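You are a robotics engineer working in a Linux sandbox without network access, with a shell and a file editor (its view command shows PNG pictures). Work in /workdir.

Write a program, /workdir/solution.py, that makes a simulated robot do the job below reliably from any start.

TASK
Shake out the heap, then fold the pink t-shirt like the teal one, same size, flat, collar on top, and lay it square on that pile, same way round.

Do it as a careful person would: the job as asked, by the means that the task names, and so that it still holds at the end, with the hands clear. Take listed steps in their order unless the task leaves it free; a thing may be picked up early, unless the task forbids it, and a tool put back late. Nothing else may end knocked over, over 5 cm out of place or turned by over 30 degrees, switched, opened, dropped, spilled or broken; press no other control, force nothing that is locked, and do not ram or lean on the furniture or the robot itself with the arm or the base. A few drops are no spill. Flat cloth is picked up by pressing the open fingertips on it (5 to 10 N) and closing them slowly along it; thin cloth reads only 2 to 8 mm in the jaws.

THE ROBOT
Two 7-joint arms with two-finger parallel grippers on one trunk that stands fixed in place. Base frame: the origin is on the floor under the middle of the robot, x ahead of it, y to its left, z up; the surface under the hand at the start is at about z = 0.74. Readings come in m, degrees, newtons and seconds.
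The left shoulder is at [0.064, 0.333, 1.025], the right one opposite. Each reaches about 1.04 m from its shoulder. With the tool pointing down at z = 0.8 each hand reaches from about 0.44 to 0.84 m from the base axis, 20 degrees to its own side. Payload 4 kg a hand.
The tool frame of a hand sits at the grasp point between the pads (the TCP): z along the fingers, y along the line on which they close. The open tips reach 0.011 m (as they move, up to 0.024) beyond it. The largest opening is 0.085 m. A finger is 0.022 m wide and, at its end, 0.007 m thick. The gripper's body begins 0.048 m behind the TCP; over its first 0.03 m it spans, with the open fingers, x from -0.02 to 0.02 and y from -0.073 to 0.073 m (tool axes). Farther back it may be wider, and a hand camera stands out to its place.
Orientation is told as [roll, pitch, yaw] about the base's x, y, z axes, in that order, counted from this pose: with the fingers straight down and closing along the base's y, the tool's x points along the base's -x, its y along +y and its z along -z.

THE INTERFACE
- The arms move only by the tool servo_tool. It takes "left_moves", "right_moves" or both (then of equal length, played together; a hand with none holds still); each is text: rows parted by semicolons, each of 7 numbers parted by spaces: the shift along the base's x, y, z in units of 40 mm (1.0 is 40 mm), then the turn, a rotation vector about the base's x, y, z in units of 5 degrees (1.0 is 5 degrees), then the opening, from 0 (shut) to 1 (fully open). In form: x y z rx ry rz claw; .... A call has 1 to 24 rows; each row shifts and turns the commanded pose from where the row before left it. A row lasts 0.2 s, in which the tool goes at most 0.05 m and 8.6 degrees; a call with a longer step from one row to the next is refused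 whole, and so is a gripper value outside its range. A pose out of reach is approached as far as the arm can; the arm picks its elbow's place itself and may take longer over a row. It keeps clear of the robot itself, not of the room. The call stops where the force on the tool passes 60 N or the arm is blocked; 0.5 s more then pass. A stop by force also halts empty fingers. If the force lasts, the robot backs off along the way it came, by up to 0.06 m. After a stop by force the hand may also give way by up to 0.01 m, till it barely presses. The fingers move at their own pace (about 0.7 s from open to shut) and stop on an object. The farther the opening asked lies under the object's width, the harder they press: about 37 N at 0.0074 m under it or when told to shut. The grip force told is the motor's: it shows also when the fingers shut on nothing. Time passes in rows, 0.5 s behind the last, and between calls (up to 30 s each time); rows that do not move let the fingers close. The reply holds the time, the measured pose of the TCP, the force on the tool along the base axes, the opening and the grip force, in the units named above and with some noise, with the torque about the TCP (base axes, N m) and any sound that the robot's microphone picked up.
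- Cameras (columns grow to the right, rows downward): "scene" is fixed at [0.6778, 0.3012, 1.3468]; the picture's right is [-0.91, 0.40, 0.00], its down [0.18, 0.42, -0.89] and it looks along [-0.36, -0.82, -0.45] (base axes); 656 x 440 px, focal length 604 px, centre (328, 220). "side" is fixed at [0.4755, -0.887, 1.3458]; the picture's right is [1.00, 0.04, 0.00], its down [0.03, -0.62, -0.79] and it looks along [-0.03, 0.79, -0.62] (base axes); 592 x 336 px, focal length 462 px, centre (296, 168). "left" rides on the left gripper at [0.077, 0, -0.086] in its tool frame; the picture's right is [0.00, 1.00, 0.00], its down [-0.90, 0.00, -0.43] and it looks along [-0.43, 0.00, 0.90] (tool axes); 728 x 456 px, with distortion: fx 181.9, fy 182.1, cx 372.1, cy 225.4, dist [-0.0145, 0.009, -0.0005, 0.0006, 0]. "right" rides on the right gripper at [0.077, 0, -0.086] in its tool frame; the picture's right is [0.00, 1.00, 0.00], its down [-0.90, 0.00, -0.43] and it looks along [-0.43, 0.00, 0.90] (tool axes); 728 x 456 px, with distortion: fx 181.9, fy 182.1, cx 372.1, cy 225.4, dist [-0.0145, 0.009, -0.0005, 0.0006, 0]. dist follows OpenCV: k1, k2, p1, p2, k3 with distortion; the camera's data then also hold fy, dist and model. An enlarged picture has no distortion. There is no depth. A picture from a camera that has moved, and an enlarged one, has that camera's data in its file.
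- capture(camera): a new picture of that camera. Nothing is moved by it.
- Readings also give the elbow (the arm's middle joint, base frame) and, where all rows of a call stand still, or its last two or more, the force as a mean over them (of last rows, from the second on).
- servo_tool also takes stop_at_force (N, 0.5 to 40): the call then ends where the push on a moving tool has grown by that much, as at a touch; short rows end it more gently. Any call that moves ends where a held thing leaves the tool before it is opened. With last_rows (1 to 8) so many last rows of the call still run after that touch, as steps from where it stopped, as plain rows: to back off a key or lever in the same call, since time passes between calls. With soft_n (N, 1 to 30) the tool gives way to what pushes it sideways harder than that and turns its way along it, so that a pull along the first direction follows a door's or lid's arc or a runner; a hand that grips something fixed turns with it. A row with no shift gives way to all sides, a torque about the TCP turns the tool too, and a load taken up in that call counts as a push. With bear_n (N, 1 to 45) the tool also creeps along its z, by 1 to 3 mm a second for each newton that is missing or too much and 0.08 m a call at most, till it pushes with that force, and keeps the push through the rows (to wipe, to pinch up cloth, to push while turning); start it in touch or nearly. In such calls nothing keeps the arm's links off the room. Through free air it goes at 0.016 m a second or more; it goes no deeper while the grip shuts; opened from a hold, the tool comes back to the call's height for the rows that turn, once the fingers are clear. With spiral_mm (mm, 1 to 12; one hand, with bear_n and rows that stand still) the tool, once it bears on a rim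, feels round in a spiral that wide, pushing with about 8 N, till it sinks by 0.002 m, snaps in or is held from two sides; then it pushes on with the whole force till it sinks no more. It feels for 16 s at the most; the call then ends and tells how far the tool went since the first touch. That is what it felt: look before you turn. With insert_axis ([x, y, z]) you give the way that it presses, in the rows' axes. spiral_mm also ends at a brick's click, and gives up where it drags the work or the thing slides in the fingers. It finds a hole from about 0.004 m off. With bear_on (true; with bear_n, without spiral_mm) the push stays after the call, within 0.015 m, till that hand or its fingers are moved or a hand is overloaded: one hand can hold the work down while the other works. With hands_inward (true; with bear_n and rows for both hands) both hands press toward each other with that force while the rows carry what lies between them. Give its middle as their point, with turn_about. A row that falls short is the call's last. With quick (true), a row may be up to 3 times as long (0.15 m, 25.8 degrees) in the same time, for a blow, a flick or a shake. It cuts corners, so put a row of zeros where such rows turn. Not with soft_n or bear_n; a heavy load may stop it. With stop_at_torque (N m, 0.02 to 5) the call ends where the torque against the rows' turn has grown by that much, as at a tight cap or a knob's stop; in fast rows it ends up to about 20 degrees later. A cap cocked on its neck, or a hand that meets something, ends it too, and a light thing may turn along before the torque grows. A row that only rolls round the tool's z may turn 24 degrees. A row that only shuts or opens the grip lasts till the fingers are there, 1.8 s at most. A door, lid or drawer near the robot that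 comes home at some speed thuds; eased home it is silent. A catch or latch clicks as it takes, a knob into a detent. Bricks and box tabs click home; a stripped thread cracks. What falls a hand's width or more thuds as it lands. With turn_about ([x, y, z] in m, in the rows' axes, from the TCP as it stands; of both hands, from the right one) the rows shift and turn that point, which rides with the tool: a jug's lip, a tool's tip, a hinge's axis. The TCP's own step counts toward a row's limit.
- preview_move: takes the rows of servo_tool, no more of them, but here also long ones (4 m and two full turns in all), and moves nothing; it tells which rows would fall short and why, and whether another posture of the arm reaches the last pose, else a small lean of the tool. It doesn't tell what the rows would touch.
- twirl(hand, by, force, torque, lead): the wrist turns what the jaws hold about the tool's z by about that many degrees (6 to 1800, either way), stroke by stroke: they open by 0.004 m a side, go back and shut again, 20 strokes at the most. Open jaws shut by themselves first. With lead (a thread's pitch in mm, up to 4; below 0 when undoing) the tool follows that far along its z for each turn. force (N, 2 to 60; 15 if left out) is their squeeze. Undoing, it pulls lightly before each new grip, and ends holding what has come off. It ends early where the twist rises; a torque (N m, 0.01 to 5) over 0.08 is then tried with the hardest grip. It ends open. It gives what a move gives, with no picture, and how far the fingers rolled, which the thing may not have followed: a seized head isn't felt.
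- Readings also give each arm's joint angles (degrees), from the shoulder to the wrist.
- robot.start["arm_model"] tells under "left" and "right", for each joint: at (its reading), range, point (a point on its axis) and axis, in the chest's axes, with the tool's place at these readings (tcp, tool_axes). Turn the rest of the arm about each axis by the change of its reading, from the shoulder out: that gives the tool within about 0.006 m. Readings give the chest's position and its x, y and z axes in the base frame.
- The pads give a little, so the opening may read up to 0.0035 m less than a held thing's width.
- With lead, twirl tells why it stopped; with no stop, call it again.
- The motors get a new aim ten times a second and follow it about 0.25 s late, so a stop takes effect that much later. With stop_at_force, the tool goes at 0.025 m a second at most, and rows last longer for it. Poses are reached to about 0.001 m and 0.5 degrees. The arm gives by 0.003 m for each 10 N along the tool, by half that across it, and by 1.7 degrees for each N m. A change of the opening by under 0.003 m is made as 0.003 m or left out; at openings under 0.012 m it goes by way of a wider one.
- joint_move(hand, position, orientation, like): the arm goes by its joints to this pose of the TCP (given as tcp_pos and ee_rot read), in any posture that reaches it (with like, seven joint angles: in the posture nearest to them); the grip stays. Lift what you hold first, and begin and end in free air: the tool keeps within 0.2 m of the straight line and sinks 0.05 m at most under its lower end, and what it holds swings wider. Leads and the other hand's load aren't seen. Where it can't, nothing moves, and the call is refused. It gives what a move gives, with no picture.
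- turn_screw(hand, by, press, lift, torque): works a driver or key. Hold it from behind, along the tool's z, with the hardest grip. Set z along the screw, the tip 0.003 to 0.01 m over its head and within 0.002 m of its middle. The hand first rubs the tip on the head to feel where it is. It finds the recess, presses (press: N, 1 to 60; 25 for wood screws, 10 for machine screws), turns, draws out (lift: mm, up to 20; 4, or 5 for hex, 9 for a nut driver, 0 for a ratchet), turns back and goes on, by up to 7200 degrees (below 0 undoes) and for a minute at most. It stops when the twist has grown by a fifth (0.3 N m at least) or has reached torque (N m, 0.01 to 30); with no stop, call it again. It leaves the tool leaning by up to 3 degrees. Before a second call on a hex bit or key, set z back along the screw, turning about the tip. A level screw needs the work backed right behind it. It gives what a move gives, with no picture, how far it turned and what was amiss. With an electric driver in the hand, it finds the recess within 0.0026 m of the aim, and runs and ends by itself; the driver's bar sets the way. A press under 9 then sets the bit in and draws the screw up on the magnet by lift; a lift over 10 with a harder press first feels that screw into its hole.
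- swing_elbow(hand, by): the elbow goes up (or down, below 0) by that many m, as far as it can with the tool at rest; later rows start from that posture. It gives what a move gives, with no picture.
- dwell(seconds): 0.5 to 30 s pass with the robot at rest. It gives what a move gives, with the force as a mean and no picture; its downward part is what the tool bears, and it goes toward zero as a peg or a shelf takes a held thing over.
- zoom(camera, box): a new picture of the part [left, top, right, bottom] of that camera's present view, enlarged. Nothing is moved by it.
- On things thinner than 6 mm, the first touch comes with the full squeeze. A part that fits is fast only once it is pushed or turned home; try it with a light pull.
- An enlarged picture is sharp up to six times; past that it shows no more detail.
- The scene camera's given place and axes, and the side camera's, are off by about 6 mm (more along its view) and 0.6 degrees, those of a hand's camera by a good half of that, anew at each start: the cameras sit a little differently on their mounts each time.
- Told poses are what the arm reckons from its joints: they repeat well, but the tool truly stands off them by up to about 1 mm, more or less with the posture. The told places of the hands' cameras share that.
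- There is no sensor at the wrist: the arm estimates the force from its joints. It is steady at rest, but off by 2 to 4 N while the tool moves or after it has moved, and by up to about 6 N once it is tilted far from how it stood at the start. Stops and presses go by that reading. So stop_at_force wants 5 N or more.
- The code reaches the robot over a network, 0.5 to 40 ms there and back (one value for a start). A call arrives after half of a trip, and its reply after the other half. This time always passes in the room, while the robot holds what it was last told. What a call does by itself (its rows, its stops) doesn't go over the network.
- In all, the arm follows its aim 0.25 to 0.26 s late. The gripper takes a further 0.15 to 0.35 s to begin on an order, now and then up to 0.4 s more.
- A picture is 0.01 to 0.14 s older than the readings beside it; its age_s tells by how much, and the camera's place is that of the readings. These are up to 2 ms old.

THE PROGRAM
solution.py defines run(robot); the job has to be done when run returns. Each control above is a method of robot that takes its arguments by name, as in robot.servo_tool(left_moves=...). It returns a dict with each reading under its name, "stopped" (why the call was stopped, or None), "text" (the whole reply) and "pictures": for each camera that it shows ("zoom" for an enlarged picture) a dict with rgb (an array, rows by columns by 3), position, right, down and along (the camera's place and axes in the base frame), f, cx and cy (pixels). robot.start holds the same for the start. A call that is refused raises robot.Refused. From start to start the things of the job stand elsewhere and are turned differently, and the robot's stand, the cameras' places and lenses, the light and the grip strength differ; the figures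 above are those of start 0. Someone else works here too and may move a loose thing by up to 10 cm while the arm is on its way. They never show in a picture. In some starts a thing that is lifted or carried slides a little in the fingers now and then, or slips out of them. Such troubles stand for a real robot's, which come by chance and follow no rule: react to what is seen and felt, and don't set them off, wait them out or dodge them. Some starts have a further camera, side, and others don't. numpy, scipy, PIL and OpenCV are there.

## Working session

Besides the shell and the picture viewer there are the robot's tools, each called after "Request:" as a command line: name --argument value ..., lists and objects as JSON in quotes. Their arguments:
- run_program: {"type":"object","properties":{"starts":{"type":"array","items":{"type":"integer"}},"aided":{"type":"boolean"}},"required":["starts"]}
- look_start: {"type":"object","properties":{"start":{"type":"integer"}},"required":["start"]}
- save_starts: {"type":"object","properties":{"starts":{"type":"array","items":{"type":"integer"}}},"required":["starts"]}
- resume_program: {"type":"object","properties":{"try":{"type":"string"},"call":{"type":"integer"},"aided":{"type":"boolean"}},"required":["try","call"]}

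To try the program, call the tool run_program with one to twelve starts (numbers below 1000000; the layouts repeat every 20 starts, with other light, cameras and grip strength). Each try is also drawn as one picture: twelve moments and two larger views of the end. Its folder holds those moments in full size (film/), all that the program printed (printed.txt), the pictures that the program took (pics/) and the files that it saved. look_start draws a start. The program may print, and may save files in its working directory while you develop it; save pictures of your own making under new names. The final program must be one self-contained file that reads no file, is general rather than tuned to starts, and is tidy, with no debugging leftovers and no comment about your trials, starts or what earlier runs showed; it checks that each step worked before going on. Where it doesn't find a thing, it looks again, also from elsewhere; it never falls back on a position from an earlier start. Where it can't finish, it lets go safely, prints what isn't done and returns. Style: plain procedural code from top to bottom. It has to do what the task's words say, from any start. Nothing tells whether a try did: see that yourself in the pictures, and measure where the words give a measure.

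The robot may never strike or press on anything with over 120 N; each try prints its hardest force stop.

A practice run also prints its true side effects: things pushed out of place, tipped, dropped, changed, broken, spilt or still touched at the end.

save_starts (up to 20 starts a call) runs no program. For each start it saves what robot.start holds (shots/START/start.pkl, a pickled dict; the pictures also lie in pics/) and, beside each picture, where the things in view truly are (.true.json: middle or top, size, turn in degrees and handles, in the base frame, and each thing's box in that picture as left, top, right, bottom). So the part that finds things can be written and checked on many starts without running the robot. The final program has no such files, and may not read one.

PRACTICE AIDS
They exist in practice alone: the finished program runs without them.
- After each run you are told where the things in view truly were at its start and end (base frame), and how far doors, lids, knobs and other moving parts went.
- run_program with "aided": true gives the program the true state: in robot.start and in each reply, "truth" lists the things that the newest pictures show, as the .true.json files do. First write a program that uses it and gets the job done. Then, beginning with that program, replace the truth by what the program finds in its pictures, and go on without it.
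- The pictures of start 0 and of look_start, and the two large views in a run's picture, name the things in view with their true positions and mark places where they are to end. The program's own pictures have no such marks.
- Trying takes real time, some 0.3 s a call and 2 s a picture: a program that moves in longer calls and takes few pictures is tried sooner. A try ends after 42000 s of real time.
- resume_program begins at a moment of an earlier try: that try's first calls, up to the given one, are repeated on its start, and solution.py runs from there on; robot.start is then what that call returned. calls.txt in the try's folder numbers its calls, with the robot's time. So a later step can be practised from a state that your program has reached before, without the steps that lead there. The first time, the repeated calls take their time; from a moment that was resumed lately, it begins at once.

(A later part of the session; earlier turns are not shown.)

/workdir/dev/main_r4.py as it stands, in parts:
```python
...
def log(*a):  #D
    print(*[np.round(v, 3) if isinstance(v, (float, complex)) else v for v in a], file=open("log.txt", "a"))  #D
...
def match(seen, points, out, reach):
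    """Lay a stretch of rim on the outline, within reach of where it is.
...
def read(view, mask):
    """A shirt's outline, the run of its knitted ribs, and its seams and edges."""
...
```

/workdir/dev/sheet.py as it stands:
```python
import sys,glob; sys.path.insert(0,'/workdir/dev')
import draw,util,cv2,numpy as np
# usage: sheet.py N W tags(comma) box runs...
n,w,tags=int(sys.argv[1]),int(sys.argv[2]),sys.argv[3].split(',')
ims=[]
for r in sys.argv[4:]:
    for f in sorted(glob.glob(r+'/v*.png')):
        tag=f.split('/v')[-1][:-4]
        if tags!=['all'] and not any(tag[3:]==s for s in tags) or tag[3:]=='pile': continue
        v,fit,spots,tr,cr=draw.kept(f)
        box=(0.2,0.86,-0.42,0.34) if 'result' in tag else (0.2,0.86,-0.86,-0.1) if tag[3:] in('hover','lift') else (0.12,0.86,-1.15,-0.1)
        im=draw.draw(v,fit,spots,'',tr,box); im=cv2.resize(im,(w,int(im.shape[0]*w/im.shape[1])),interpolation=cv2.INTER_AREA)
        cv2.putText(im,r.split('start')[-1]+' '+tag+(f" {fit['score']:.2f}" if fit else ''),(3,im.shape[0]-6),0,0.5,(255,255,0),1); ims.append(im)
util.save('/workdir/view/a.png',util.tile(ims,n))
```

View /workdir/view/a.png

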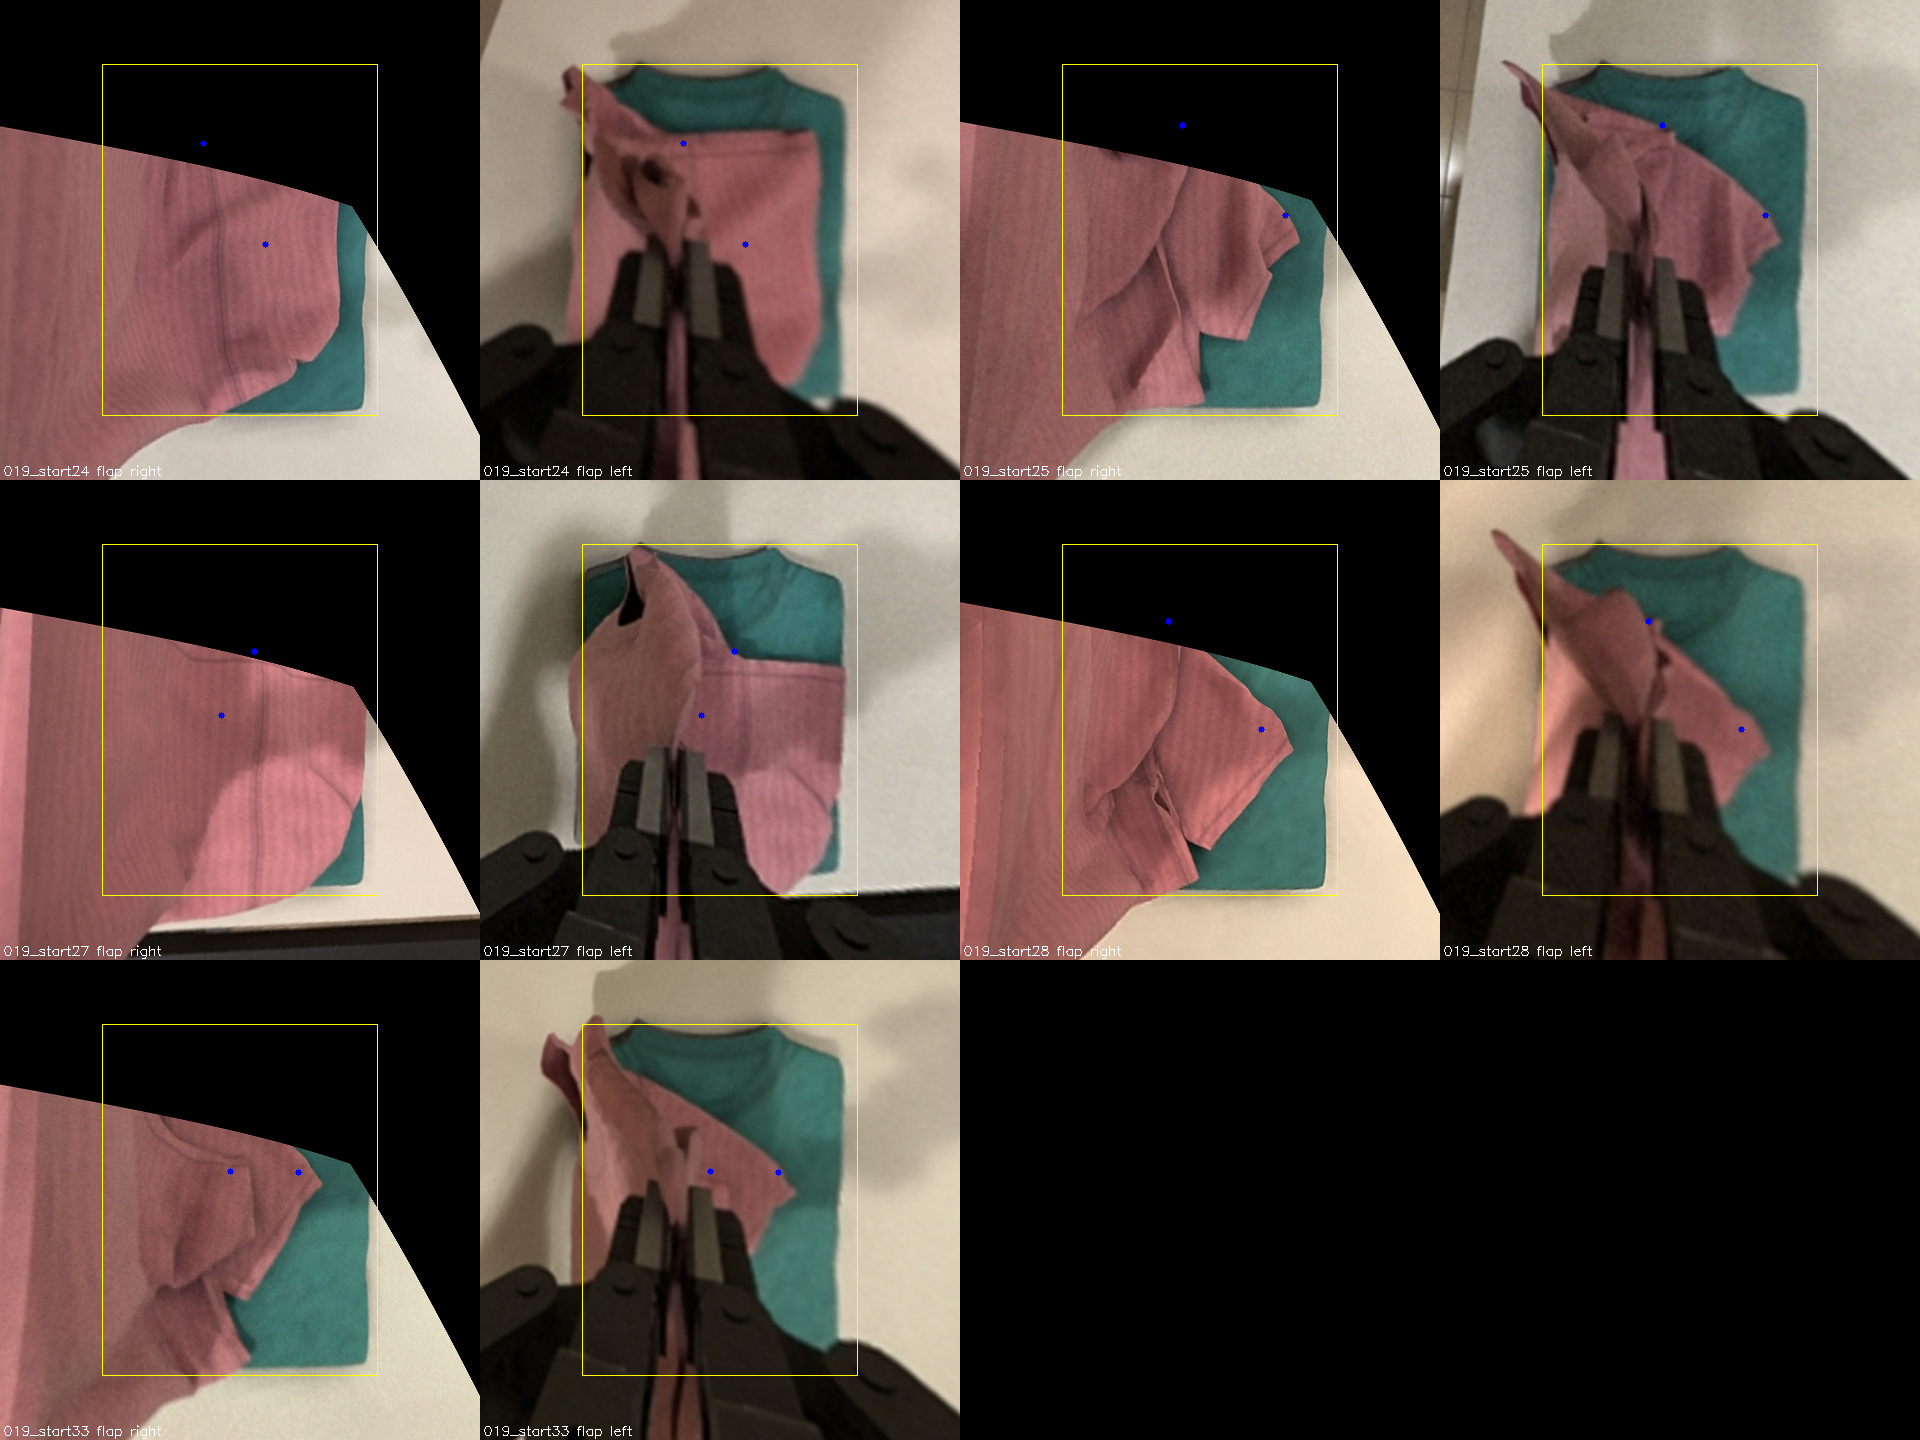

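```bash
cd /workdir; for k in 25 27 29 31 32; do echo "== $k"; grep -B14 "TROUBLE" runs/019_start$k/log.txt | grep -v "pic \|kept" | cut -c1-150; done
```

```text
== 25
     l:[0.4623, -0.3341, 0.7901] F[-1.1, -0.4, -0.2] w0.0432 g0.0 q[46, 76, -50, 35, 50, 66, -2] [-70.  15.   0.]
[down 2r] real 77 sim 113.7 (+1.7)  
     l:[0.463, -0.3345, 0.7666] F[-2.1, 0.0, 8.2] w0.0432 g0.7 q[46, 78, -51, 36, 52, 64, -4] [-70.  15.   0.]
[shut 1r] real 65 sim 114.9 (+1.2)  
     l:[0.4645, -0.3348, 0.7689] F[-1.0, -0.8, 8.6] w0.0072 g4.2 q[46, 78, -51, 35, 52, 64, -4] [-70.  15.   0.]
[spread 6r] real 117 sim 117.0 (+2.1)  
     l:[0.3537, -0.2046, 1.351] F[-1.7, -1.3, 0.5] w0.0064 g4.4 q[8, 23, -83, 64, 37, 58, -14] [-68.  55.   0.] 
     r:[0.3527, -0.8862, 1.3558] F[-1.0, 0.1, 1.1] w0.0032 g30.2 q[-62, 22, -3, 35, 6, 81, -7] [-67.  42.   1.]
  span 0.679 pull 0.7
[stretch 1r] real 38 sim 117.7 (+0.7)  
     r:[0.3537, -0.9148, 1.3559] F[0.0, 1.1, -1.3] w0.0032 g29.9 q[-64, 24, -3, 34, 5, 77, -6] [-67.  45.   1.]
  span 0.709 pull 1.75
[stretch 1r] real 59 sim 118.8 (+1.1) stopped in row 1 (left hand): the held thing left the tool; the commanded pose is now the measured one 
     r:[0.3531, -0.945, 1.3533] F[-0.2, -0.5, 0.9] w0.0032 g29.6 q[-65, 25, -3, 36, 4, 71, -4] [-67.  48.   1.]
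TROUBLE stopped in row 1 (left hand): the held thing left the tool; the commanded pose is now the measured one
== 27
[shut 1r] real 68 sim 219.3 (+1.4)  
     l:[0.5259, -0.3216, 0.768] F[0.6, -0.3, 5.0] w0.0068 g4.8 q[40, 79, -53, 36, 51, 58, 4] [-72.  20.   0.]
[spread 6r] real 109 sim 221.2 (+1.9)  
     l:[0.3541, -0.2556, 1.3517] F[0.9, -1.0, -0.8] w0.0064 g4.4 q[24, 26, -73, 56, 42, 60, -16] [-68.  55.   0.] 
     r:[0.3548, -0.8211, 1.3564] F[0.6, 0.1, 0.2] w0.0052 g21.0 q[-59, 20, -7, 34, 10, 91, -11] [-67.  36.   1.]
  span 0.559 pull 0.55
[stretch 1r] real 38 sim 222.0 (+0.8)  
     r:[0.354, -0.8491, 1.3577] F[0.3, -0.4, 0.5] w0.0052 g20.7 q[-61, 20, -7, 35, 8, 86, -10] [-67.  39.   1.]
  span 0.589 pull 0.65
[stretch 1r] real 47 sim 222.9 (+0.9)  
     r:[0.3546, -0.8787, 1.3536] F[-0.2, 0.5, -0.1] w0.0052 g20.8 q[-63, 22, -6, 36, 7, 82, -8] [-67.  41.   2.]
  span 0.619 pull 1.55
[stretch 1r] real 59 sim 224.1 (+1.2) stopped in row 1 (left hand): the held thing left the tool; the commanded pose is now the measured one 
     r:[0.3538, -0.9093, 1.3545] F[-0.6, -1.3, 0.3] w0.0052 g21.3 q[-65, 24, -6, 34, 7, 78, -6] [-67.  44.   2.]
TROUBLE stopped in row 1 (left hand): the held thing left the tool; the commanded pose is now the measured one
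== 29
     r:[0.359, -0.5413, 0.7651] F[2.8, -0.4, 12.5] w0.0536 g4.4 q[-52, 38, -23, 122, 35, 24, 83] [81.  0.  0.]
[shut 1r] real 223 sim 266.0 (+3.1)  
     l:[0.3972, -0.2831, 0.7692] F[-0.3, -1.1, 10.8] w0.006 g15.9 q[64, 70, 10, 37, -10, 73, -126] [69.  0.  0.] 
     r:[0.3552, -0.5406, 0.7655] F[-2.2, -0.4, 12.3] w0.0232 g19.7 q[-52, 38, -23, 122, 34, 25, 83] [81.  0.  0.]
[shut 1r] real 69 sim 266.7 (+0.7)  
     l:[0.397, -0.2831, 0.7693] F[0.2, -1.0, 9.7] w0.006 g15.8 q[64, 70, 10, 37, -10, 73, -127] [69.  0.  0.] 
     r:[0.3553, -0.5406, 0.7655] F[-2.2, -0.5, 12.3] w0.0232 g20.6 q[-52, 38, -23, 122, 34, 25, 83] [81.  0.  0.]
[shut 1r] real 65 sim 267.4 (+0.7)  
     l:[0.3968, -0.283, 0.7694] F[0.4, -1.5, 8.5] w0.006 g16.0 q[64, 70, 10, 37, -10, 73, -127] [69.  0.  0.] 
     r:[0.355, -0.5404, 0.7664] F[-2.0, -0.9, 11.1] w0.0224 g18.8 q[-52, 38, -23, 122, 34, 25, 83] [81.  0.  0.]
[lift 9r] real 105 sim 269.1 (+1.7) stopped in row 4 (right hand): the held thing left the tool; the commanded pose is now the measured one 
     l:[0.4486, -0.283, 0.9973] F[-0.1, -0.2, -2.6] w0.0052 g28.2 q[58, 48, 9, 45, -15, 70, -130] [ 82. -41. -36.] 
     r:[0.4078, -0.5495, 0.9919] F[0.2, 0.6, 0.5] w0.0 g20.3 q[-65, 17, -40, 101, 11, 60, 103] [ 81.   0. -30.]
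     SHORT 0.341 ['stopped in row 4 (right hand): the held thing left the tool; the commanded pose is now the measured one']
TROUBLE stopped in row 4 (right hand): the held thing left the tool; the commanded pose is now the measured one
== 31
[over 6r] real 43 sim 245.2 (+5.1)  
     l:[0.7154, -0.2461, 0.7985] F[1.9, -2.2, 4.5] w0.0467 g0.0 q[20, 85, -67, 33, 46, 43, 35] [-74.  42.   0.] 
     r:[0.6896, -0.8426, 0.8023] F[-0.6, 1.2, 1.5] w0.0472 g0.1 q[-26, 71, 15, 38, 13, 52, -59] [-81.  31.   0.]
     SHORT 0.013 []
[down 2r] real 103 sim 247.9 (+2.7)  
     l:[0.7086, -0.2481, 0.7648] F[-0.1, -0.1, 14.0] w0.048 g2.1 q[20, 88, -67, 33, 45, 42, 36] [-74.  43.   0.] 
     r:[0.6845, -0.8412, 0.7637] F[-1.5, 1.8, 12.0] w0.048 g2.4 q[-27, 74, 15, 37, 12, 51, -59] [-81.  31.   0.]
[shut 1r] real 56 sim 249.1 (+1.2)  
     l:[0.7067, -0.2507, 0.7672] F[0.2, -2.4, 14.2] w0.0013 g31.3 q[20, 88, -67, 34, 45, 41, 35] [-74.  43.   0.] 
     r:[0.6856, -0.8402, 0.7665] F[-2.0, 4.3, 14.2] w0.0019 g31.5 q[-26, 74, 15, 37, 12, 51, -59] [-81.  31.   0.]
[lift 8r] real 111 sim 252.3 (+3.2)  
     l:[0.3926, -0.3348, 1.3599] F[-0.4, -2.8, 1.8] w0.0008 g31.8 q[37, 38, -69, 37, 44, 62, -3] [-74.  59.   0.] 
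     r:[0.3896, -0.9003, 1.3607] F[-3.7, 2.0, 0.4] w0.0019 g31.5 q[-49, 22, 12, 40, 4, 71, -15] [-72.  49.   4.]
     SHORT 0.013 []
TROUBLE the cloth is not in the fingers
== 32
[stretch 1r] real 36 sim 115.0 (+0.7)  
     r:[0.3554, -0.8098, 1.3574] F[0.3, 2.1, -2.0] w0.004 g30.7 q[-38, 19, 38, 36, -14, 92, -3] [-67.  35.   1.]
  span 0.601 pull 0.4
[stretch 1r] real 33 sim 115.8 (+0.8)  
     r:[0.3558, -0.8386, 1.3558] F[0.2, 0.9, -1.5] w0.004 g30.6 q[-40, 21, 38, 36, -16, 88, -1] [-67.  38.   1.]
  span 0.631 pull 0.1
[stretch 1r] real 38 sim 116.5 (+0.7)  
     r:[0.3556, -0.8672, 1.3563] F[1.7, 1.0, -0.9] w0.004 g30.5 q[-44, 22, 37, 35, -19, 85, 1] [-67.  40.   2.]
  span 0.661 pull 0.2
[stretch 1r] real 41 sim 117.2 (+0.7)  
     r:[0.3553, -0.897, 1.3558] F[0.8, 3.1, -0.5] w0.004 g31.2 q[-46, 24, 36, 36, -21, 81, 2] [-67.  43.   2.]
  span 0.691 pull 2.05
[stretch 1r] real 60 sim 118.2 (+1.0) stopped in row 1 (left hand): the held thing left the tool; the commanded pose is now the measured one 
     r:[0.3546, -0.9277, 1.3528] F[0.5, -2.3, -3.2] w0.004 g30.2 q[-49, 25, 36, 36, -23, 76, 4] [-67.  46.   2.]
TROUBLE stopped in row 1 (left hand): the held thing left the tool; the commanded pose is now the measured one
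--
     l:[0.355, -0.2048, 1.3513] F[2.4, 2.6, -2.9] w0.0053 g5.5 q[8, 22, -80, 64, 34, 56, -13] [-68.  55.   0.] 
     r:[0.356, -0.7991, 1.3563] F[0.7, -1.8, -0.6] w0.0032 g30.6 q[-57, 18, -6, 35, 10, 93, -12] [-68.  34.   1.]
  span 0.591 pull -2.2
[stretch 1r] real 36 sim 169.9 (+0.7)  
     r:[0.3556, -0.8284, 1.3575] F[0.4, 0.4, -0.3] w0.0032 g30.8 q[-59, 20, -6, 35, 8, 89, -10] [-67.  37.   1.]
  span 0.621 pull -0.95
[stretch 1r] real 37 sim 170.7 (+0.8)  
     r:[0.3555, -0.8571, 1.3561] F[0.3, 1.3, -1.5] w0.0032 g30.4 q[-61, 21, -5, 36, 7, 84, -9] [-67.  39.   1.]
  span 0.651 pull -0.1
[stretch 1r] real 32 sim 171.4 (+0.7)  
     r:[0.3558, -0.8863, 1.3567] F[0.6, 3.0, -0.4] w0.0032 g31.2 q[-63, 22, -5, 34, 6, 81, -7] [-67.  42.   2.]
  span 0.681 pull 2.45
[stretch 1r] real 40 sim 172.3 (+0.9) stopped in row 1 (left hand): the held thing left the tool; the commanded pose is now the measured one 
     r:[0.3552, -0.9184, 1.3529] F[0.0, -2.6, -2.6] w0.0032 g30.6 q[-65, 24, -5, 35, 5, 76, -6] [-67.  45.   2.]
TROUBLE stopped in row 1 (left hand): the held thing left the tool; the commanded pose is now the measured one
--
     r:[0.3633, -0.5143, 0.7646] F[3.2, -1.2, 11.0] w0.054 g3.9 q[-46, 37, -19, 125, 31, 22, 85] [83.  0.  0.]
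[shut 1r] real 138 sim 419.5 (+3.1)  
     l:[0.3921, -0.2522, 0.7694] F[2.3, 0.4, 9.9] w0.006 g24.7 q[67, 65, 19, 51, -19, 66, -122] [71.  0.  0.] 
     r:[0.3602, -0.5139, 0.7655] F[-0.1, 0.6, 14.1] w0.0232 g18.2 q[-46, 37, -20, 124, 31, 23, 85] [83.  0.  0.]
[shut 1r] real 38 sim 420.2 (+0.7)  
     l:[0.392, -0.2521, 0.7695] F[2.2, 0.3, 8.6] w0.006 g24.4 q[67, 65, 19, 51, -19, 66, -122] [71.  0.  0.] 
     r:[0.3604, -0.5135, 0.7662] F[-0.1, -0.1, 12.6] w0.0216 g19.9 q[-46, 37, -20, 124, 31, 23, 85] [83.  0.  0.]
[shut 1r] real 51 sim 420.9 (+0.7)  
     l:[0.3918, -0.2519, 0.7696] F[2.3, -0.4, 7.7] w0.006 g24.1 q[67, 65, 19, 51, -19, 66, -122] [71.  0.  0.] 
     r:[0.3603, -0.5135, 0.7665] F[-0.2, -0.2, 12.1] w0.0211 g19.0 q[-46, 37, -20, 124, 31, 23, 85] [83.  0.  0.]
[lift 9r] real 71 sim 422.4 (+1.5) stopped in row 3 (right hand): the held thing left the tool; the commanded pose is now the measured one 
     l:[0.4436, -0.2508, 0.9695] F[2.1, 2.3, -1.5] w0.006 g23.8 q[61, 49, 19, 48, -23, 73, -127] [ 84. -37. -32.] 
     r:[0.4119, -0.5205, 0.9649] F[1.6, -0.3, -0.6] w0.0 g24.9 q[-55, 18, -33, 104, 11, 57, 102] [ 83.   0. -30.]
     SHORT 0.366 ['stopped in row 3 (right hand): the held thing left the tool; the commanded pose is now the measured one']
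TROUBLE stopped in row 3 (right hand): the held thing left the tool; the commanded pose is now the measured one
```

```bash
cd /workdir; python3 dev/sheet.py 6 330 tip,hem,side,fold_side runs/019_start{26,30,31,34,35}
```

```text
(no output)
```

View /workdir/view/a.png

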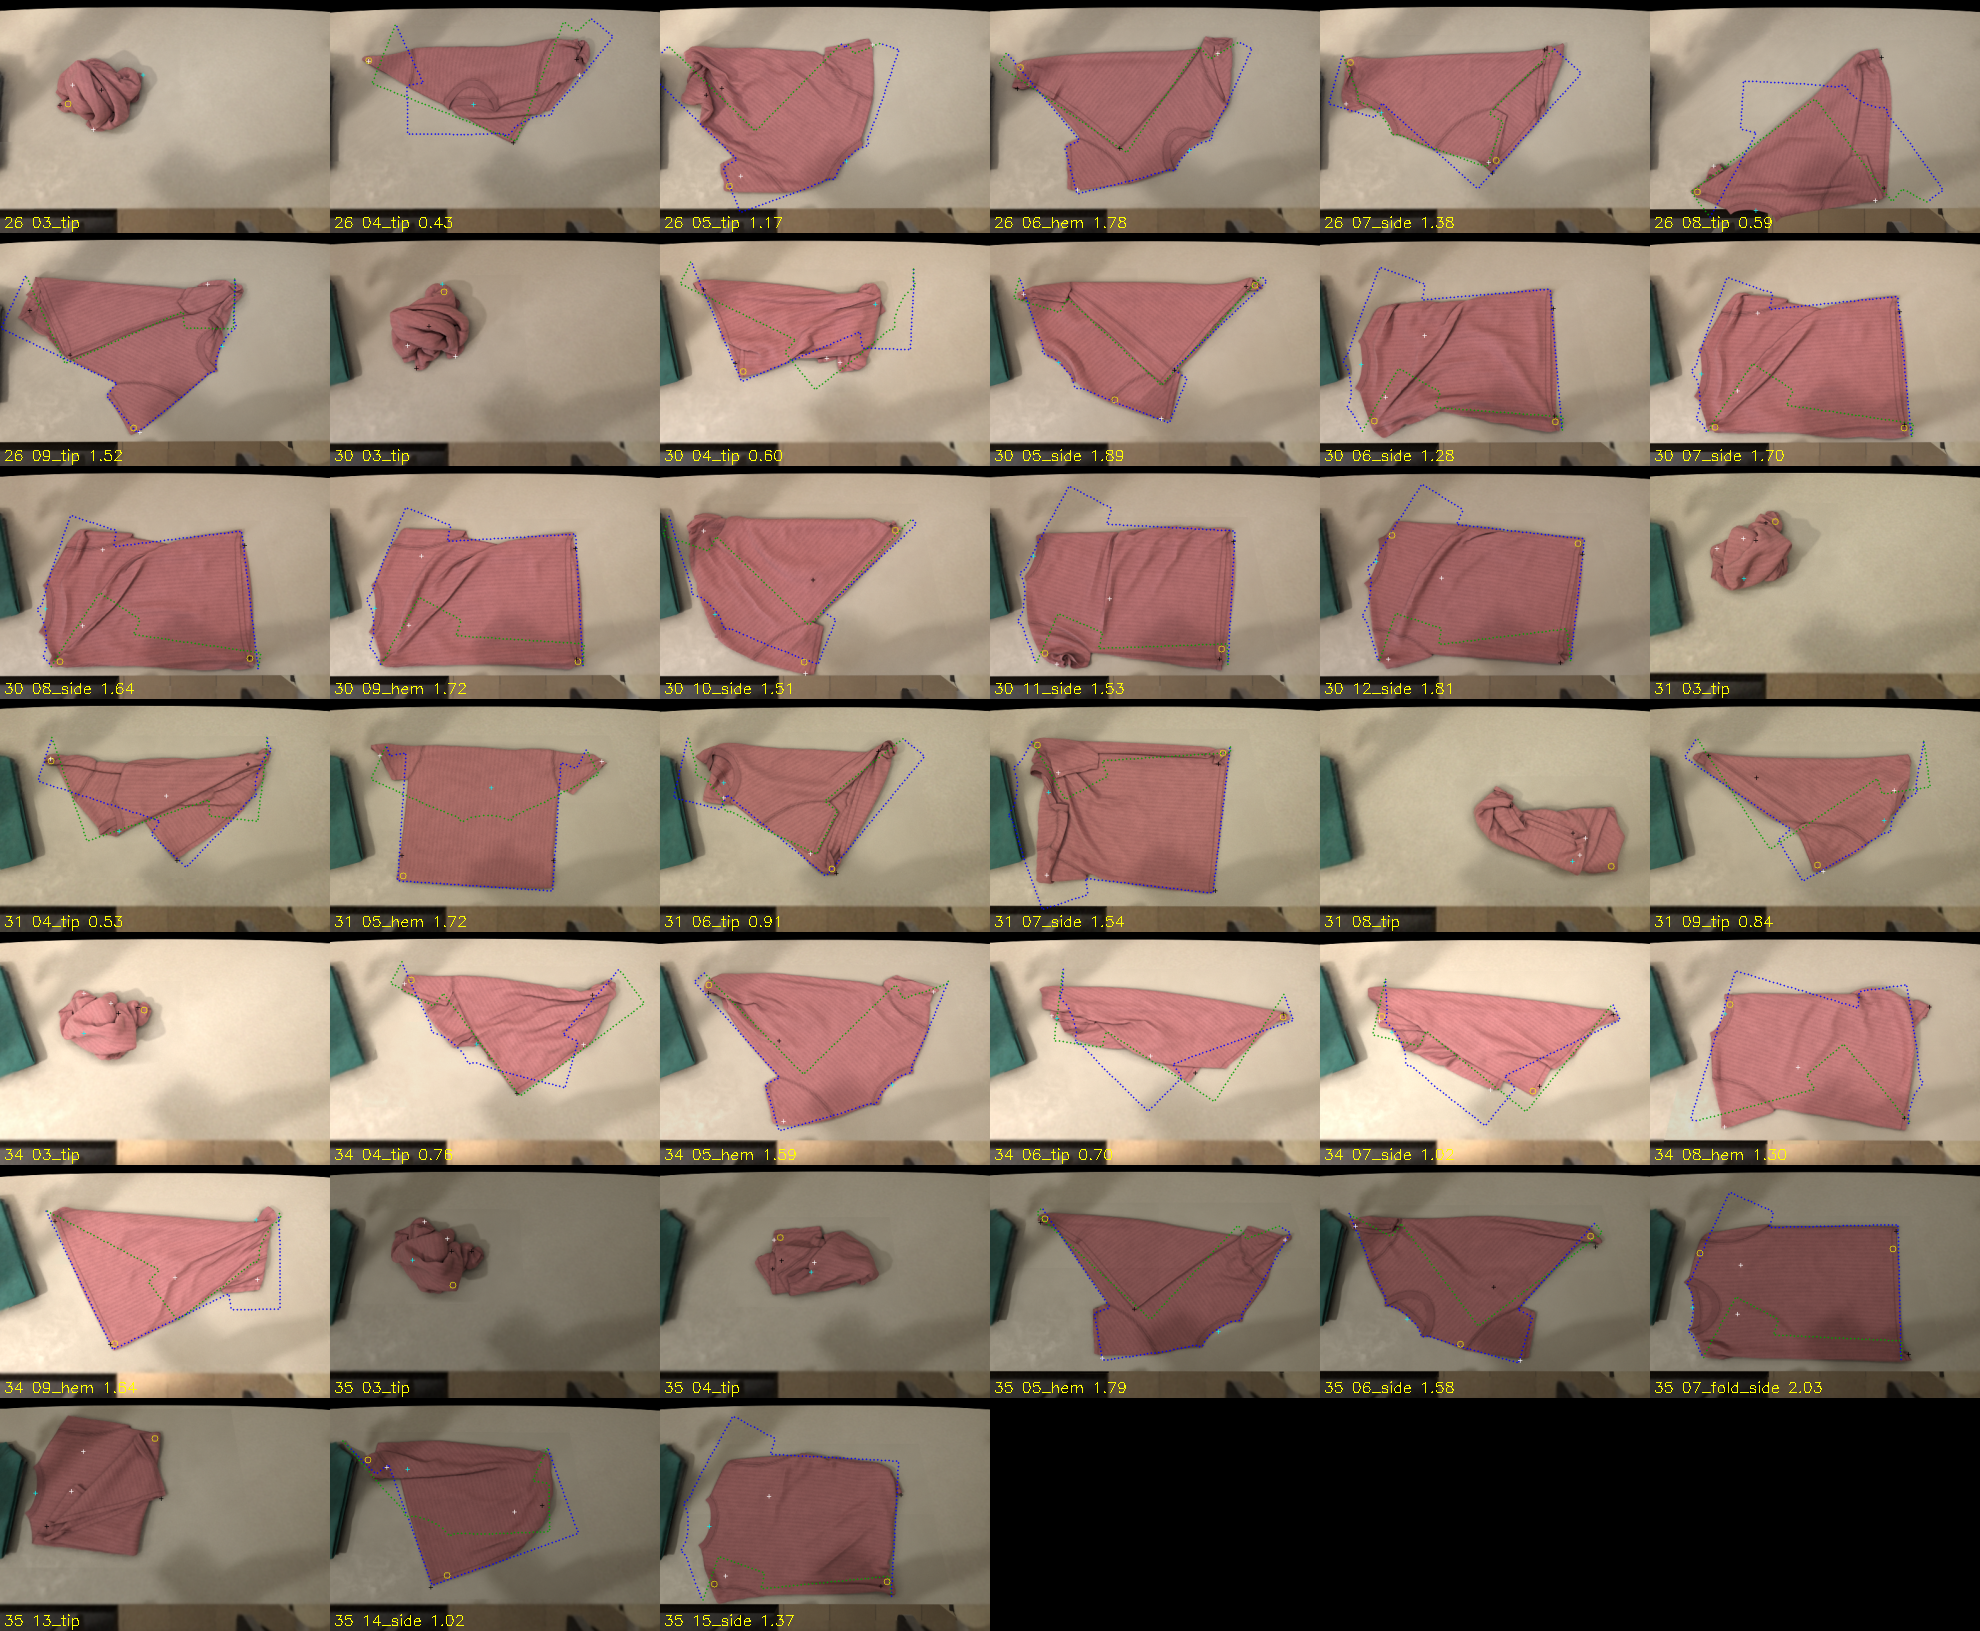

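```bash
cd /workdir; grep -h "kept.*result" runs/019_start*/log.txt | grep -o "top_z': [0-9.]*"; python3 - <<'PY'
import re,glob
rows=[]
for f in sorted(glob.glob('runs/019_start*/log.txt')):
    L=open(f).read().split('\n'); ev=[]; kept=''
    for i,l in enumerate(L):
        if l.startswith('  kept'): kept=l.split()[1][3:]
        m=re.match(r"\[(.*?) ?(\d+r)?\] real",l)
        if m:
            d={}
            for k in (1,2):
                mm=re.match(r"\s+([lr]):\[(.*?)\] F\[(.*?)\] w(\S+) g(\S+)",L[i+k]) if i+k<len(L) else None
                if mm: d[mm[1]]=(float(mm[4]),float(mm[5]),float(mm[3].split(',')[2]))
                else: break
            ev.append((m[1],d,kept,'left the tool' in l))
    for i,(t,d,kept,lost) in enumerate(ev):
        if t=='shut' and ev[i-1][0]=='down':
            for h in d:
                seq=[d[h]]; lo=False
                for t2,d2,_,l2 in ev[i+1:]:
                    if t2 in('let go','over','sweep','put down','lookout'): break
                    if h in d2: seq.append(d2[h])
                    lo|=l2
                rows.append((kept,h,f[9:16][-2:],ev[i-1][1][h][2],seq,lo))
for r in sorted(rows,key=lambda r:(r[0] if r[0] not in('tip','hem') else 'tip',r[1],r[4][0][0])):
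    s=r[4]; print(f"{r[0]:9s} {r[1]} {r[2]} Fdown {r[3]:4.0f} w{s[0][0]*1000:4.1f} g{s[0][1]:4.0f} F{s[0][2]:3.0f} -> w{s[-1][0]*1000:4.1f} g{s[-1][1]:3.0f}", 'LOST' if r[5] else '') if s[0][1]<22 or s[0][0]<0.0015 or r[0] in('lift','hover','half') or r[5] else None
print(len(rows))
PY
```

```text
top_z': 0.824
top_z': 0.818
top_z': 0.837
top_z': 0.824
top_z': 0.83
fold_side l 24 Fdown    1 w 0.0 g  25 F  0 -> w 0.0 g 25 
fold_side l 28 Fdown    0 w 0.0 g  22 F  0 -> w 0.0 g 22 
fold_side l 33 Fdown   -1 w 1.5 g   1 F -1 -> w 1.5 g  1 
fold_side l 27 Fdown    1 w 2.0 g  20 F  1 -> w 2.0 g 20 
fold_side l 29 Fdown    2 w 3.2 g  14 F  2 -> w 2.7 g 28 
fold_side l 28 Fdown    4 w 3.5 g  14 F  5 -> w 3.2 g 28 
fold_side l 24 Fdown    5 w 3.6 g  15 F  5 -> w 3.2 g 32 
fold_side l 35 Fdown    6 w 4.1 g  22 F  8 -> w 3.5 g 21 
fold_side l 33 Fdown    4 w 8.5 g   3 F  3 -> w 3.0 g 36 
fold_side l 25 Fdown    7 w10.8 g   3 F  8 -> w 2.4 g 30 
fold_side r 24 Fdown    1 w 0.0 g  26 F -0 -> w 0.0 g 26 
fold_side r 27 Fdown   -0 w 0.0 g  17 F -0 -> w 0.0 g 17 
fold_side r 28 Fdown    1 w 0.0 g  23 F  1 -> w 0.0 g 23 
fold_side r 33 Fdown    0 w 0.0 g  25 F -0 -> w 0.0 g 25 
fold_side r 24 Fdown    4 w 2.5 g  12 F  3 -> w 2.5 g 12 
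fold_side r 33 Fdown    4 w 3.3 g  14 F  3 -> w 3.3 g 14 
fold_side r 28 Fdown    8 w 4.3 g  18 F  6 -> w 4.1 g 17 
fold_side r 25 Fdown    6 w 4.4 g  11 F  7 -> w 3.6 g 30 
fold_side r 27 Fdown    5 w 4.4 g   7 F  6 -> w 4.0 g  7 
fold_side r 29 Fdown    4 w 4.4 g  17 F  4 -> w 4.0 g 18 
fold_side r 32 Fdown    4 w 5.6 g   6 F  4 -> w 5.3 g  4 
half      r 32 Fdown    7 w 1.9 g  31 F  8 -> w 1.9 g 31 
half      r 33 Fdown    7 w 1.9 g  36 F  8 -> w 1.5 g 36 
half      r 27 Fdown    9 w 2.4 g  21 F  8 -> w 2.4 g 21 
half      r 28 Fdown   10 w 2.4 g  28 F  9 -> w 1.9 g 28 
half      r 24 Fdown    6 w 2.5 g  32 F  6 -> w 2.5 g 32 
half      r 29 Fdown    9 w 3.2 g  28 F  8 -> w 2.7 g 27 
half      r 25 Fdown   13 w 3.6 g  30 F 12 -> w 3.6 g 30 
half      r 35 Fdown    8 w 4.1 g  22 F  7 -> w 3.5 g 22 
lift      l 27 Fdown    9 w 3.2 g  21 F  7 -> w 3.2 g 22 
lift      l 24 Fdown    6 w 3.6 g  32 F 10 -> w 3.6 g 32 
lift      l 33 Fdown    5 w 4.4 g  31 F  8 -> w 4.1 g 36 
lift      l 29 Fdown    6 w 6.0 g  16 F 11 -> w 5.2 g 28 LOST
lift      l 32 Fdown    8 w 6.0 g  25 F 10 -> w 6.0 g 24 LOST
lift      l 28 Fdown    9 w 6.7 g  23 F 16 -> w 5.7 g 20 
lift      l 25 Fdown   11 w 7.2 g  25 F 17 -> w 5.2 g 20 
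lift      r 27 Fdown   12 w 4.0 g  21 F 17 -> w 4.0 g 20 
lift      r 24 Fdown   11 w 4.3 g  18 F 17 -> w 3.6 g 32 
lift      r 33 Fdown    8 w 5.9 g  21 F 27 -> w 4.8 g 36 
lift      r 28 Fdown   12 w10.5 g  16 F 25 -> w 4.3 g 28 
lift      r 29 Fdown   12 w23.2 g  20 F 12 -> w 0.0 g 20 LOST
lift      r 32 Fdown   11 w23.2 g  18 F 14 -> w 0.0 g 25 LOST
lift      r 25 Fdown   14 w23.6 g  21 F 14 -> w 3.2 g 30 
result    l 33 Fdown    5 w23.3 g   2 F  5 -> w 4.1 g 36 
result    r 33 Fdown    3 w 3.3 g  12 F  4 -> w 3.3 g 12 
side      l 24 Fdown    0 w 0.0 g  26 F -1 -> w 0.0 g 26 
side      l 28 Fdown    1 w 0.0 g  23 F  1 -> w 0.0 g 23 
side      l 30 Fdown   -1 w 0.0 g  33 F  0 -> w 0.0 g 33 
side      l 32 Fdown    1 w 0.0 g  25 F  0 -> w 0.0 g 25 
side      l 33 Fdown    0 w 0.0 g  29 F  0 -> w 0.0 g 29 
side      l 35 Fdown    2 w 0.0 g  16 F  2 -> w 0.0 g 16 
side      l 31 Fdown   14 w 1.3 g  31 F 14 -> w 0.8 g 32 
side      l 24 Fdown    0 w 1.4 g  32 F -0 -> w 1.4 g 32 
side      l 30 Fdown   16 w 2.9 g  20 F 14 -> w 2.4 g 18 
side      l 35 Fdown   12 w 2.9 g  22 F 10 -> w 2.3 g 22 
side      l 30 Fdown    7 w 3.1 g  19 F  9 -> w 2.9 g 18 
side      l 24 Fdown    3 w 3.2 g   6 F  3 -> w 3.2 g  5 
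side      l 33 Fdown    6 w 3.3 g  12 F  5 -> w 3.3 g 12 
side      l 32 Fdown    2 w 3.6 g   9 F  3 -> w 3.6 g  9 
side      l 34 Fdown    6 w 4.0 g  13 F  8 -> w 4.0 g 11 
side      l 35 Fdown    6 w 4.1 g  11 F  7 -> w 3.5 g 22 
side      l 28 Fdown    4 w 4.3 g  15 F  5 -> w 3.5 g 28 
side      l 28 Fdown    5 w 5.1 g   5 F  5 -> w 4.3 g  4 
side      l 27 Fdown    2 w 6.0 g   3 F  3 -> w 3.6 g 20 
side      l 27 Fdown    6 w 6.8 g  13 F  6 -> w 6.4 g 12 
side      l 30 Fdown    3 w 7.2 g   2 F  4 -> w 4.1 g 11 
side      l 29 Fdown    3 w 7.6 g   1 F  2 -> w 4.0 g  5 
side      l 25 Fdown    8 w 8.8 g   3 F  7 -> w 4.0 g  9 
side      r 24 Fdown    2 w 0.0 g  17 F  0 -> w 0.0 g 17 
side      r 29 Fdown   -1 w 0.0 g  22 F -1 -> w 0.0 g 22 
side      r 32 Fdown    2 w 0.0 g  25 F -2 -> w 0.0 g 25 
side      r 27 Fdown    2 w 2.0 g  21 F  1 -> w 2.0 g 21 
side      r 34 Fdown    4 w 3.3 g   9 F  8 -> w 2.6 g  8 
side      r 26 Fdown    9 w 3.5 g  16 F 12 -> w 2.7 g 37 
side      r 27 Fdown    8 w 3.6 g  21 F  7 -> w 3.2 g 21 
side      r 30 Fdown    7 w 3.6 g  18 F  8 -> w 3.1 g 18 
side      r 29 Fdown    4 w 4.0 g   6 F  5 -> w 4.0 g  6 
side      r 30 Fdown   13 w 4.3 g  14 F 15 -> w 4.1 g 13 
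side      r 35 Fdown   13 w 4.3 g  13 F 17 -> w 3.5 g 22 
side      r 30 Fdown    7 w 5.5 g  14 F  8 -> w 4.3 g 42 
side      r 33 Fdown    7 w 7.8 g   6 F 10 -> w 7.8 g  6 
side      r 30 Fdown    7 w 8.9 g   4 F  9 -> w 4.8 g 29 
side      r 35 Fdown    2 w12.5 g   2 F  3 -> w12.5 g  2 
hem       l 35 Fdown    5 w 3.5 g  17 F  7 -> w 4.3 g  6 
tip       l 29 Fdown    4 w 4.0 g   9 F  5 -> w 3.6 g  8 
tip       l 31 Fdown    7 w 4.0 g   5 F  7 -> w 2.4 g 32 
tip       l 26 Fdown    6 w 4.1 g   7 F  8 -> w 4.1 g  6 
tip       l 26 Fdown    6 w 4.3 g   6 F  7 -> w 4.1 g 11 
tip       l 28 Fdown    6 w 4.3 g   5 F  6 -> w 4.1 g  4 
tip       l 34 Fdown    7 w 4.3 g  10 F  6 -> w 4.3 g 10 
hem       l 25 Fdown    5 w 4.4 g   4 F  5 -> w 4.4 g  4 
tip       l 27 Fdown    8 w 4.8 g  14 F  9 -> w 4.4 g 13 
tip       l 27 Fdown    8 w 4.8 g  12 F  7 -> w 4.0 g 21 
tip       l 31 Fdown    7 w 4.8 g   5 F  7 -> w 4.5 g  4 
tip       l 31 Fdown    9 w 4.8 g   5 F  8 -> w 3.5 g 32 
hem       l 34 Fdown    4 w 5.0 g   8 F  6 -> w 4.3 g  7 
tip       l 29 Fdown    4 w 5.2 g  13 F  6 -> w 4.4 g 28 
tip       l 35 Fdown    7 w 5.2 g  10 F  8 -> w 4.3 g 21 
tip       l 32 Fdown    4 w 5.3 g   6 F  3 -> w 5.3 g  6 LOST
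tip       l 30 Fdown    6 w 5.5 g  12 F  6 -> w 4.3 g 42 
tip       l 25 Fdown    7 w 5.6 g  12 F  6 -> w 4.8 g 30 
tip       l 25 Fdown    6 w 5.6 g   6 F  7 -> w 4.0 g 30 
tip       l 31 Fdown    9 w 5.6 g  17 F  9 -> w 4.5 g 32 
hem       l 32 Fdown    4 w 5.6 g   4 F  4 -> w 4.0 g 31 
hem       l 26 Fdown    9 w 5.7 g  10 F 10 -> w 2.7 g 37 
tip       l 26 Fdown   12 w 5.9 g  12 F 10 -> w 4.1 g 37 
tip       l 34 Fdown    4 w 6.3 g  14 F  6 -> w 4.3 g 43 
hem       l 27 Fdown    7 w 6.4 g  13 F  6 -> w 5.2 g 21 
tip       l 29 Fdown    2 w 6.4 g   9 F  4 -> w 4.8 g 28 
hem       l 28 Fdown    4 w 6.5 g   4 F  6 -> w 3.2 g 28 
tip       l 32 Fdown    5 w 6.5 g   6 F  6 -> w 6.0 g  5 LOST
tip       l 32 Fdown    8 w 6.5 g  13 F  9 -> w 4.3 g 31 
hem       l 31 Fdown    9 w 6.7 g  17 F 10 -> w 6.1 g 14 
tip       l 24 Fdown    5 w 6.8 g  12 F  6 -> w 6.5 g 12 
tip       l 27 Fdown    5 w 6.8 g   5 F  5 -> w 6.4 g  4 LOST
hem       l 34 Fdown    7 w 6.9 g  20 F  8 -> w 6.3 g 18 
tip       l 25 Fdown    8 w 7.2 g   4 F  9 -> w 6.4 g  4 LOST
tip       l 26 Fdown    9 w 7.6 g   5 F  7 -> w 3.2 g 37 
tip       l 27 Fdown    5 w 7.6 g   1 F  5 -> w 3.6 g 21 
tip       l 34 Fdown    8 w 7.6 g  13 F  8 -> w 3.3 g 43 
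hem       l 30 Fdown   10 w 7.9 g   6 F  9 -> w 4.1 g 42 
tip       l 30 Fdown    9 w 8.4 g   6 F 10 -> w 4.8 g 42 
tip       l 25 Fdown   12 w 8.8 g  13 F 13 -> w 5.6 g 23 
tip       l 35 Fdown   10 w 9.9 g  16 F 10 -> w 8.4 g 20 
tip       l 24 Fdown    6 w18.7 g   4 F  8 -> w 7.2 g 24 
tip       l 33 Fdown    8 w24.4 g   2 F  8 -> w 5.2 g 36 
tip       r 27 Fdown    5 w 3.2 g  21 F  6 -> w 3.2 g 21 
hem       r 35 Fdown    4 w 3.2 g  22 F  6 -> w 3.2 g 22 
tip       r 31 Fdown    9 w 3.5 g   8 F 14 -> w 3.2 g  6 
tip       r 31 Fdown    3 w 3.5 g   3 F  6 -> w 1.9 g 32 
tip       r 29 Fdown   10 w 3.6 g   8 F 13 -> w 3.2 g  8 
tip       r 30 Fdown    9 w 3.6 g  18 F 14 -> w 3.1 g 42 
hem       r 32 Fdown   11 w 3.6 g  12 F 13 -> w 3.6 g 11 
hem       r 34 Fdown    3 w 3.6 g   5 F  6 -> w 3.6 g  4 
tip       r 32 Fdown   11 w 4.8 g  17 F 12 -> w 4.0 g 31 
tip       r 35 Fdown    7 w 4.9 g   8 F  7 -> w 4.1 g 22 
tip       r 34 Fdown    4 w 5.0 g  14 F  5 -> w 4.3 g 13 
tip       r 28 Fdown    8 w 5.1 g  12 F  8 -> w 4.1 g 27 
tip       r 32 Fdown    6 w 5.6 g   9 F  6 -> w 3.2 g 30 
hem       r 27 Fdown    9 w 6.0 g  21 F 11 -> w 4.8 g 20 
tip       r 27 Fdown    8 w 6.4 g  12 F 10 -> w 5.2 g 21 
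tip       r 35 Fdown    4 w 6.4 g  11 F  6 -> w 6.1 g 10 
tip       r 26 Fdown   10 w 7.6 g   4 F 17 -> w 3.5 g 32 
tip       r 34 Fdown    8 w 7.9 g  19 F 13 -> w 7.3 g 15 
tip       r 31 Fdown    8 w 8.0 g  20 F  9 -> w 6.7 g 19 
hem       r 28 Fdown    4 w 8.4 g   4 F  3 -> w 3.2 g 28 
tip       r 27 Fdown   10 w 8.8 g  21 F 15 -> w 6.8 g 18 
tip       r 25 Fdown   13 w10.0 g   2 F 16 -> w 4.0 g 11 
tip       r 35 Fdown   18 w10.7 g  21 F 17 -> w 7.2 g 20 
hem       r 30 Fdown    7 w11.3 g   3 F  8 -> w 5.3 g  6 
tip       r 26 Fdown   12 w11.6 g   4 F 17 -> w 4.3 g 37 
tip       r 32 Fdown   10 w12.0 g   6 F 11 -> w 4.0 g 31 
tip       r 29 Fdown    8 w13.2 g   5 F 12 -> w 6.8 g 23 
tip       r 24 Fdown    9 w15.1 g   3 F 13 -> w 3.2 g 32 
hem       r 34 Fdown    2 w16.8 g   0 F  5 -> w 2.0 g 42 
tip       r 25 Fdown   11 w17.2 g  10 F 17 -> w 9.2 g 24 
tip       r 24 Fdown   12 w17.6 g   6 F 17 -> w 6.1 g 20 
tip       r 33 Fdown    4 w18.5 g   2 F  6 -> w 4.1 g 36 
tip       r 26 Fdown    5 w20.0 g   4 F  8 -> w 2.7 g 37 
tip       r 27 Fdown    6 w24.0 g   3 F  8 -> w 4.0 g 21 
tip       r 25 Fdown   14 w29.6 g   6 F 13 -> w 3.2 g 30 
tip       r 32 Fdown   10 w30.7 g   6 F 13 -> w 7.2 g 20 
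195
```

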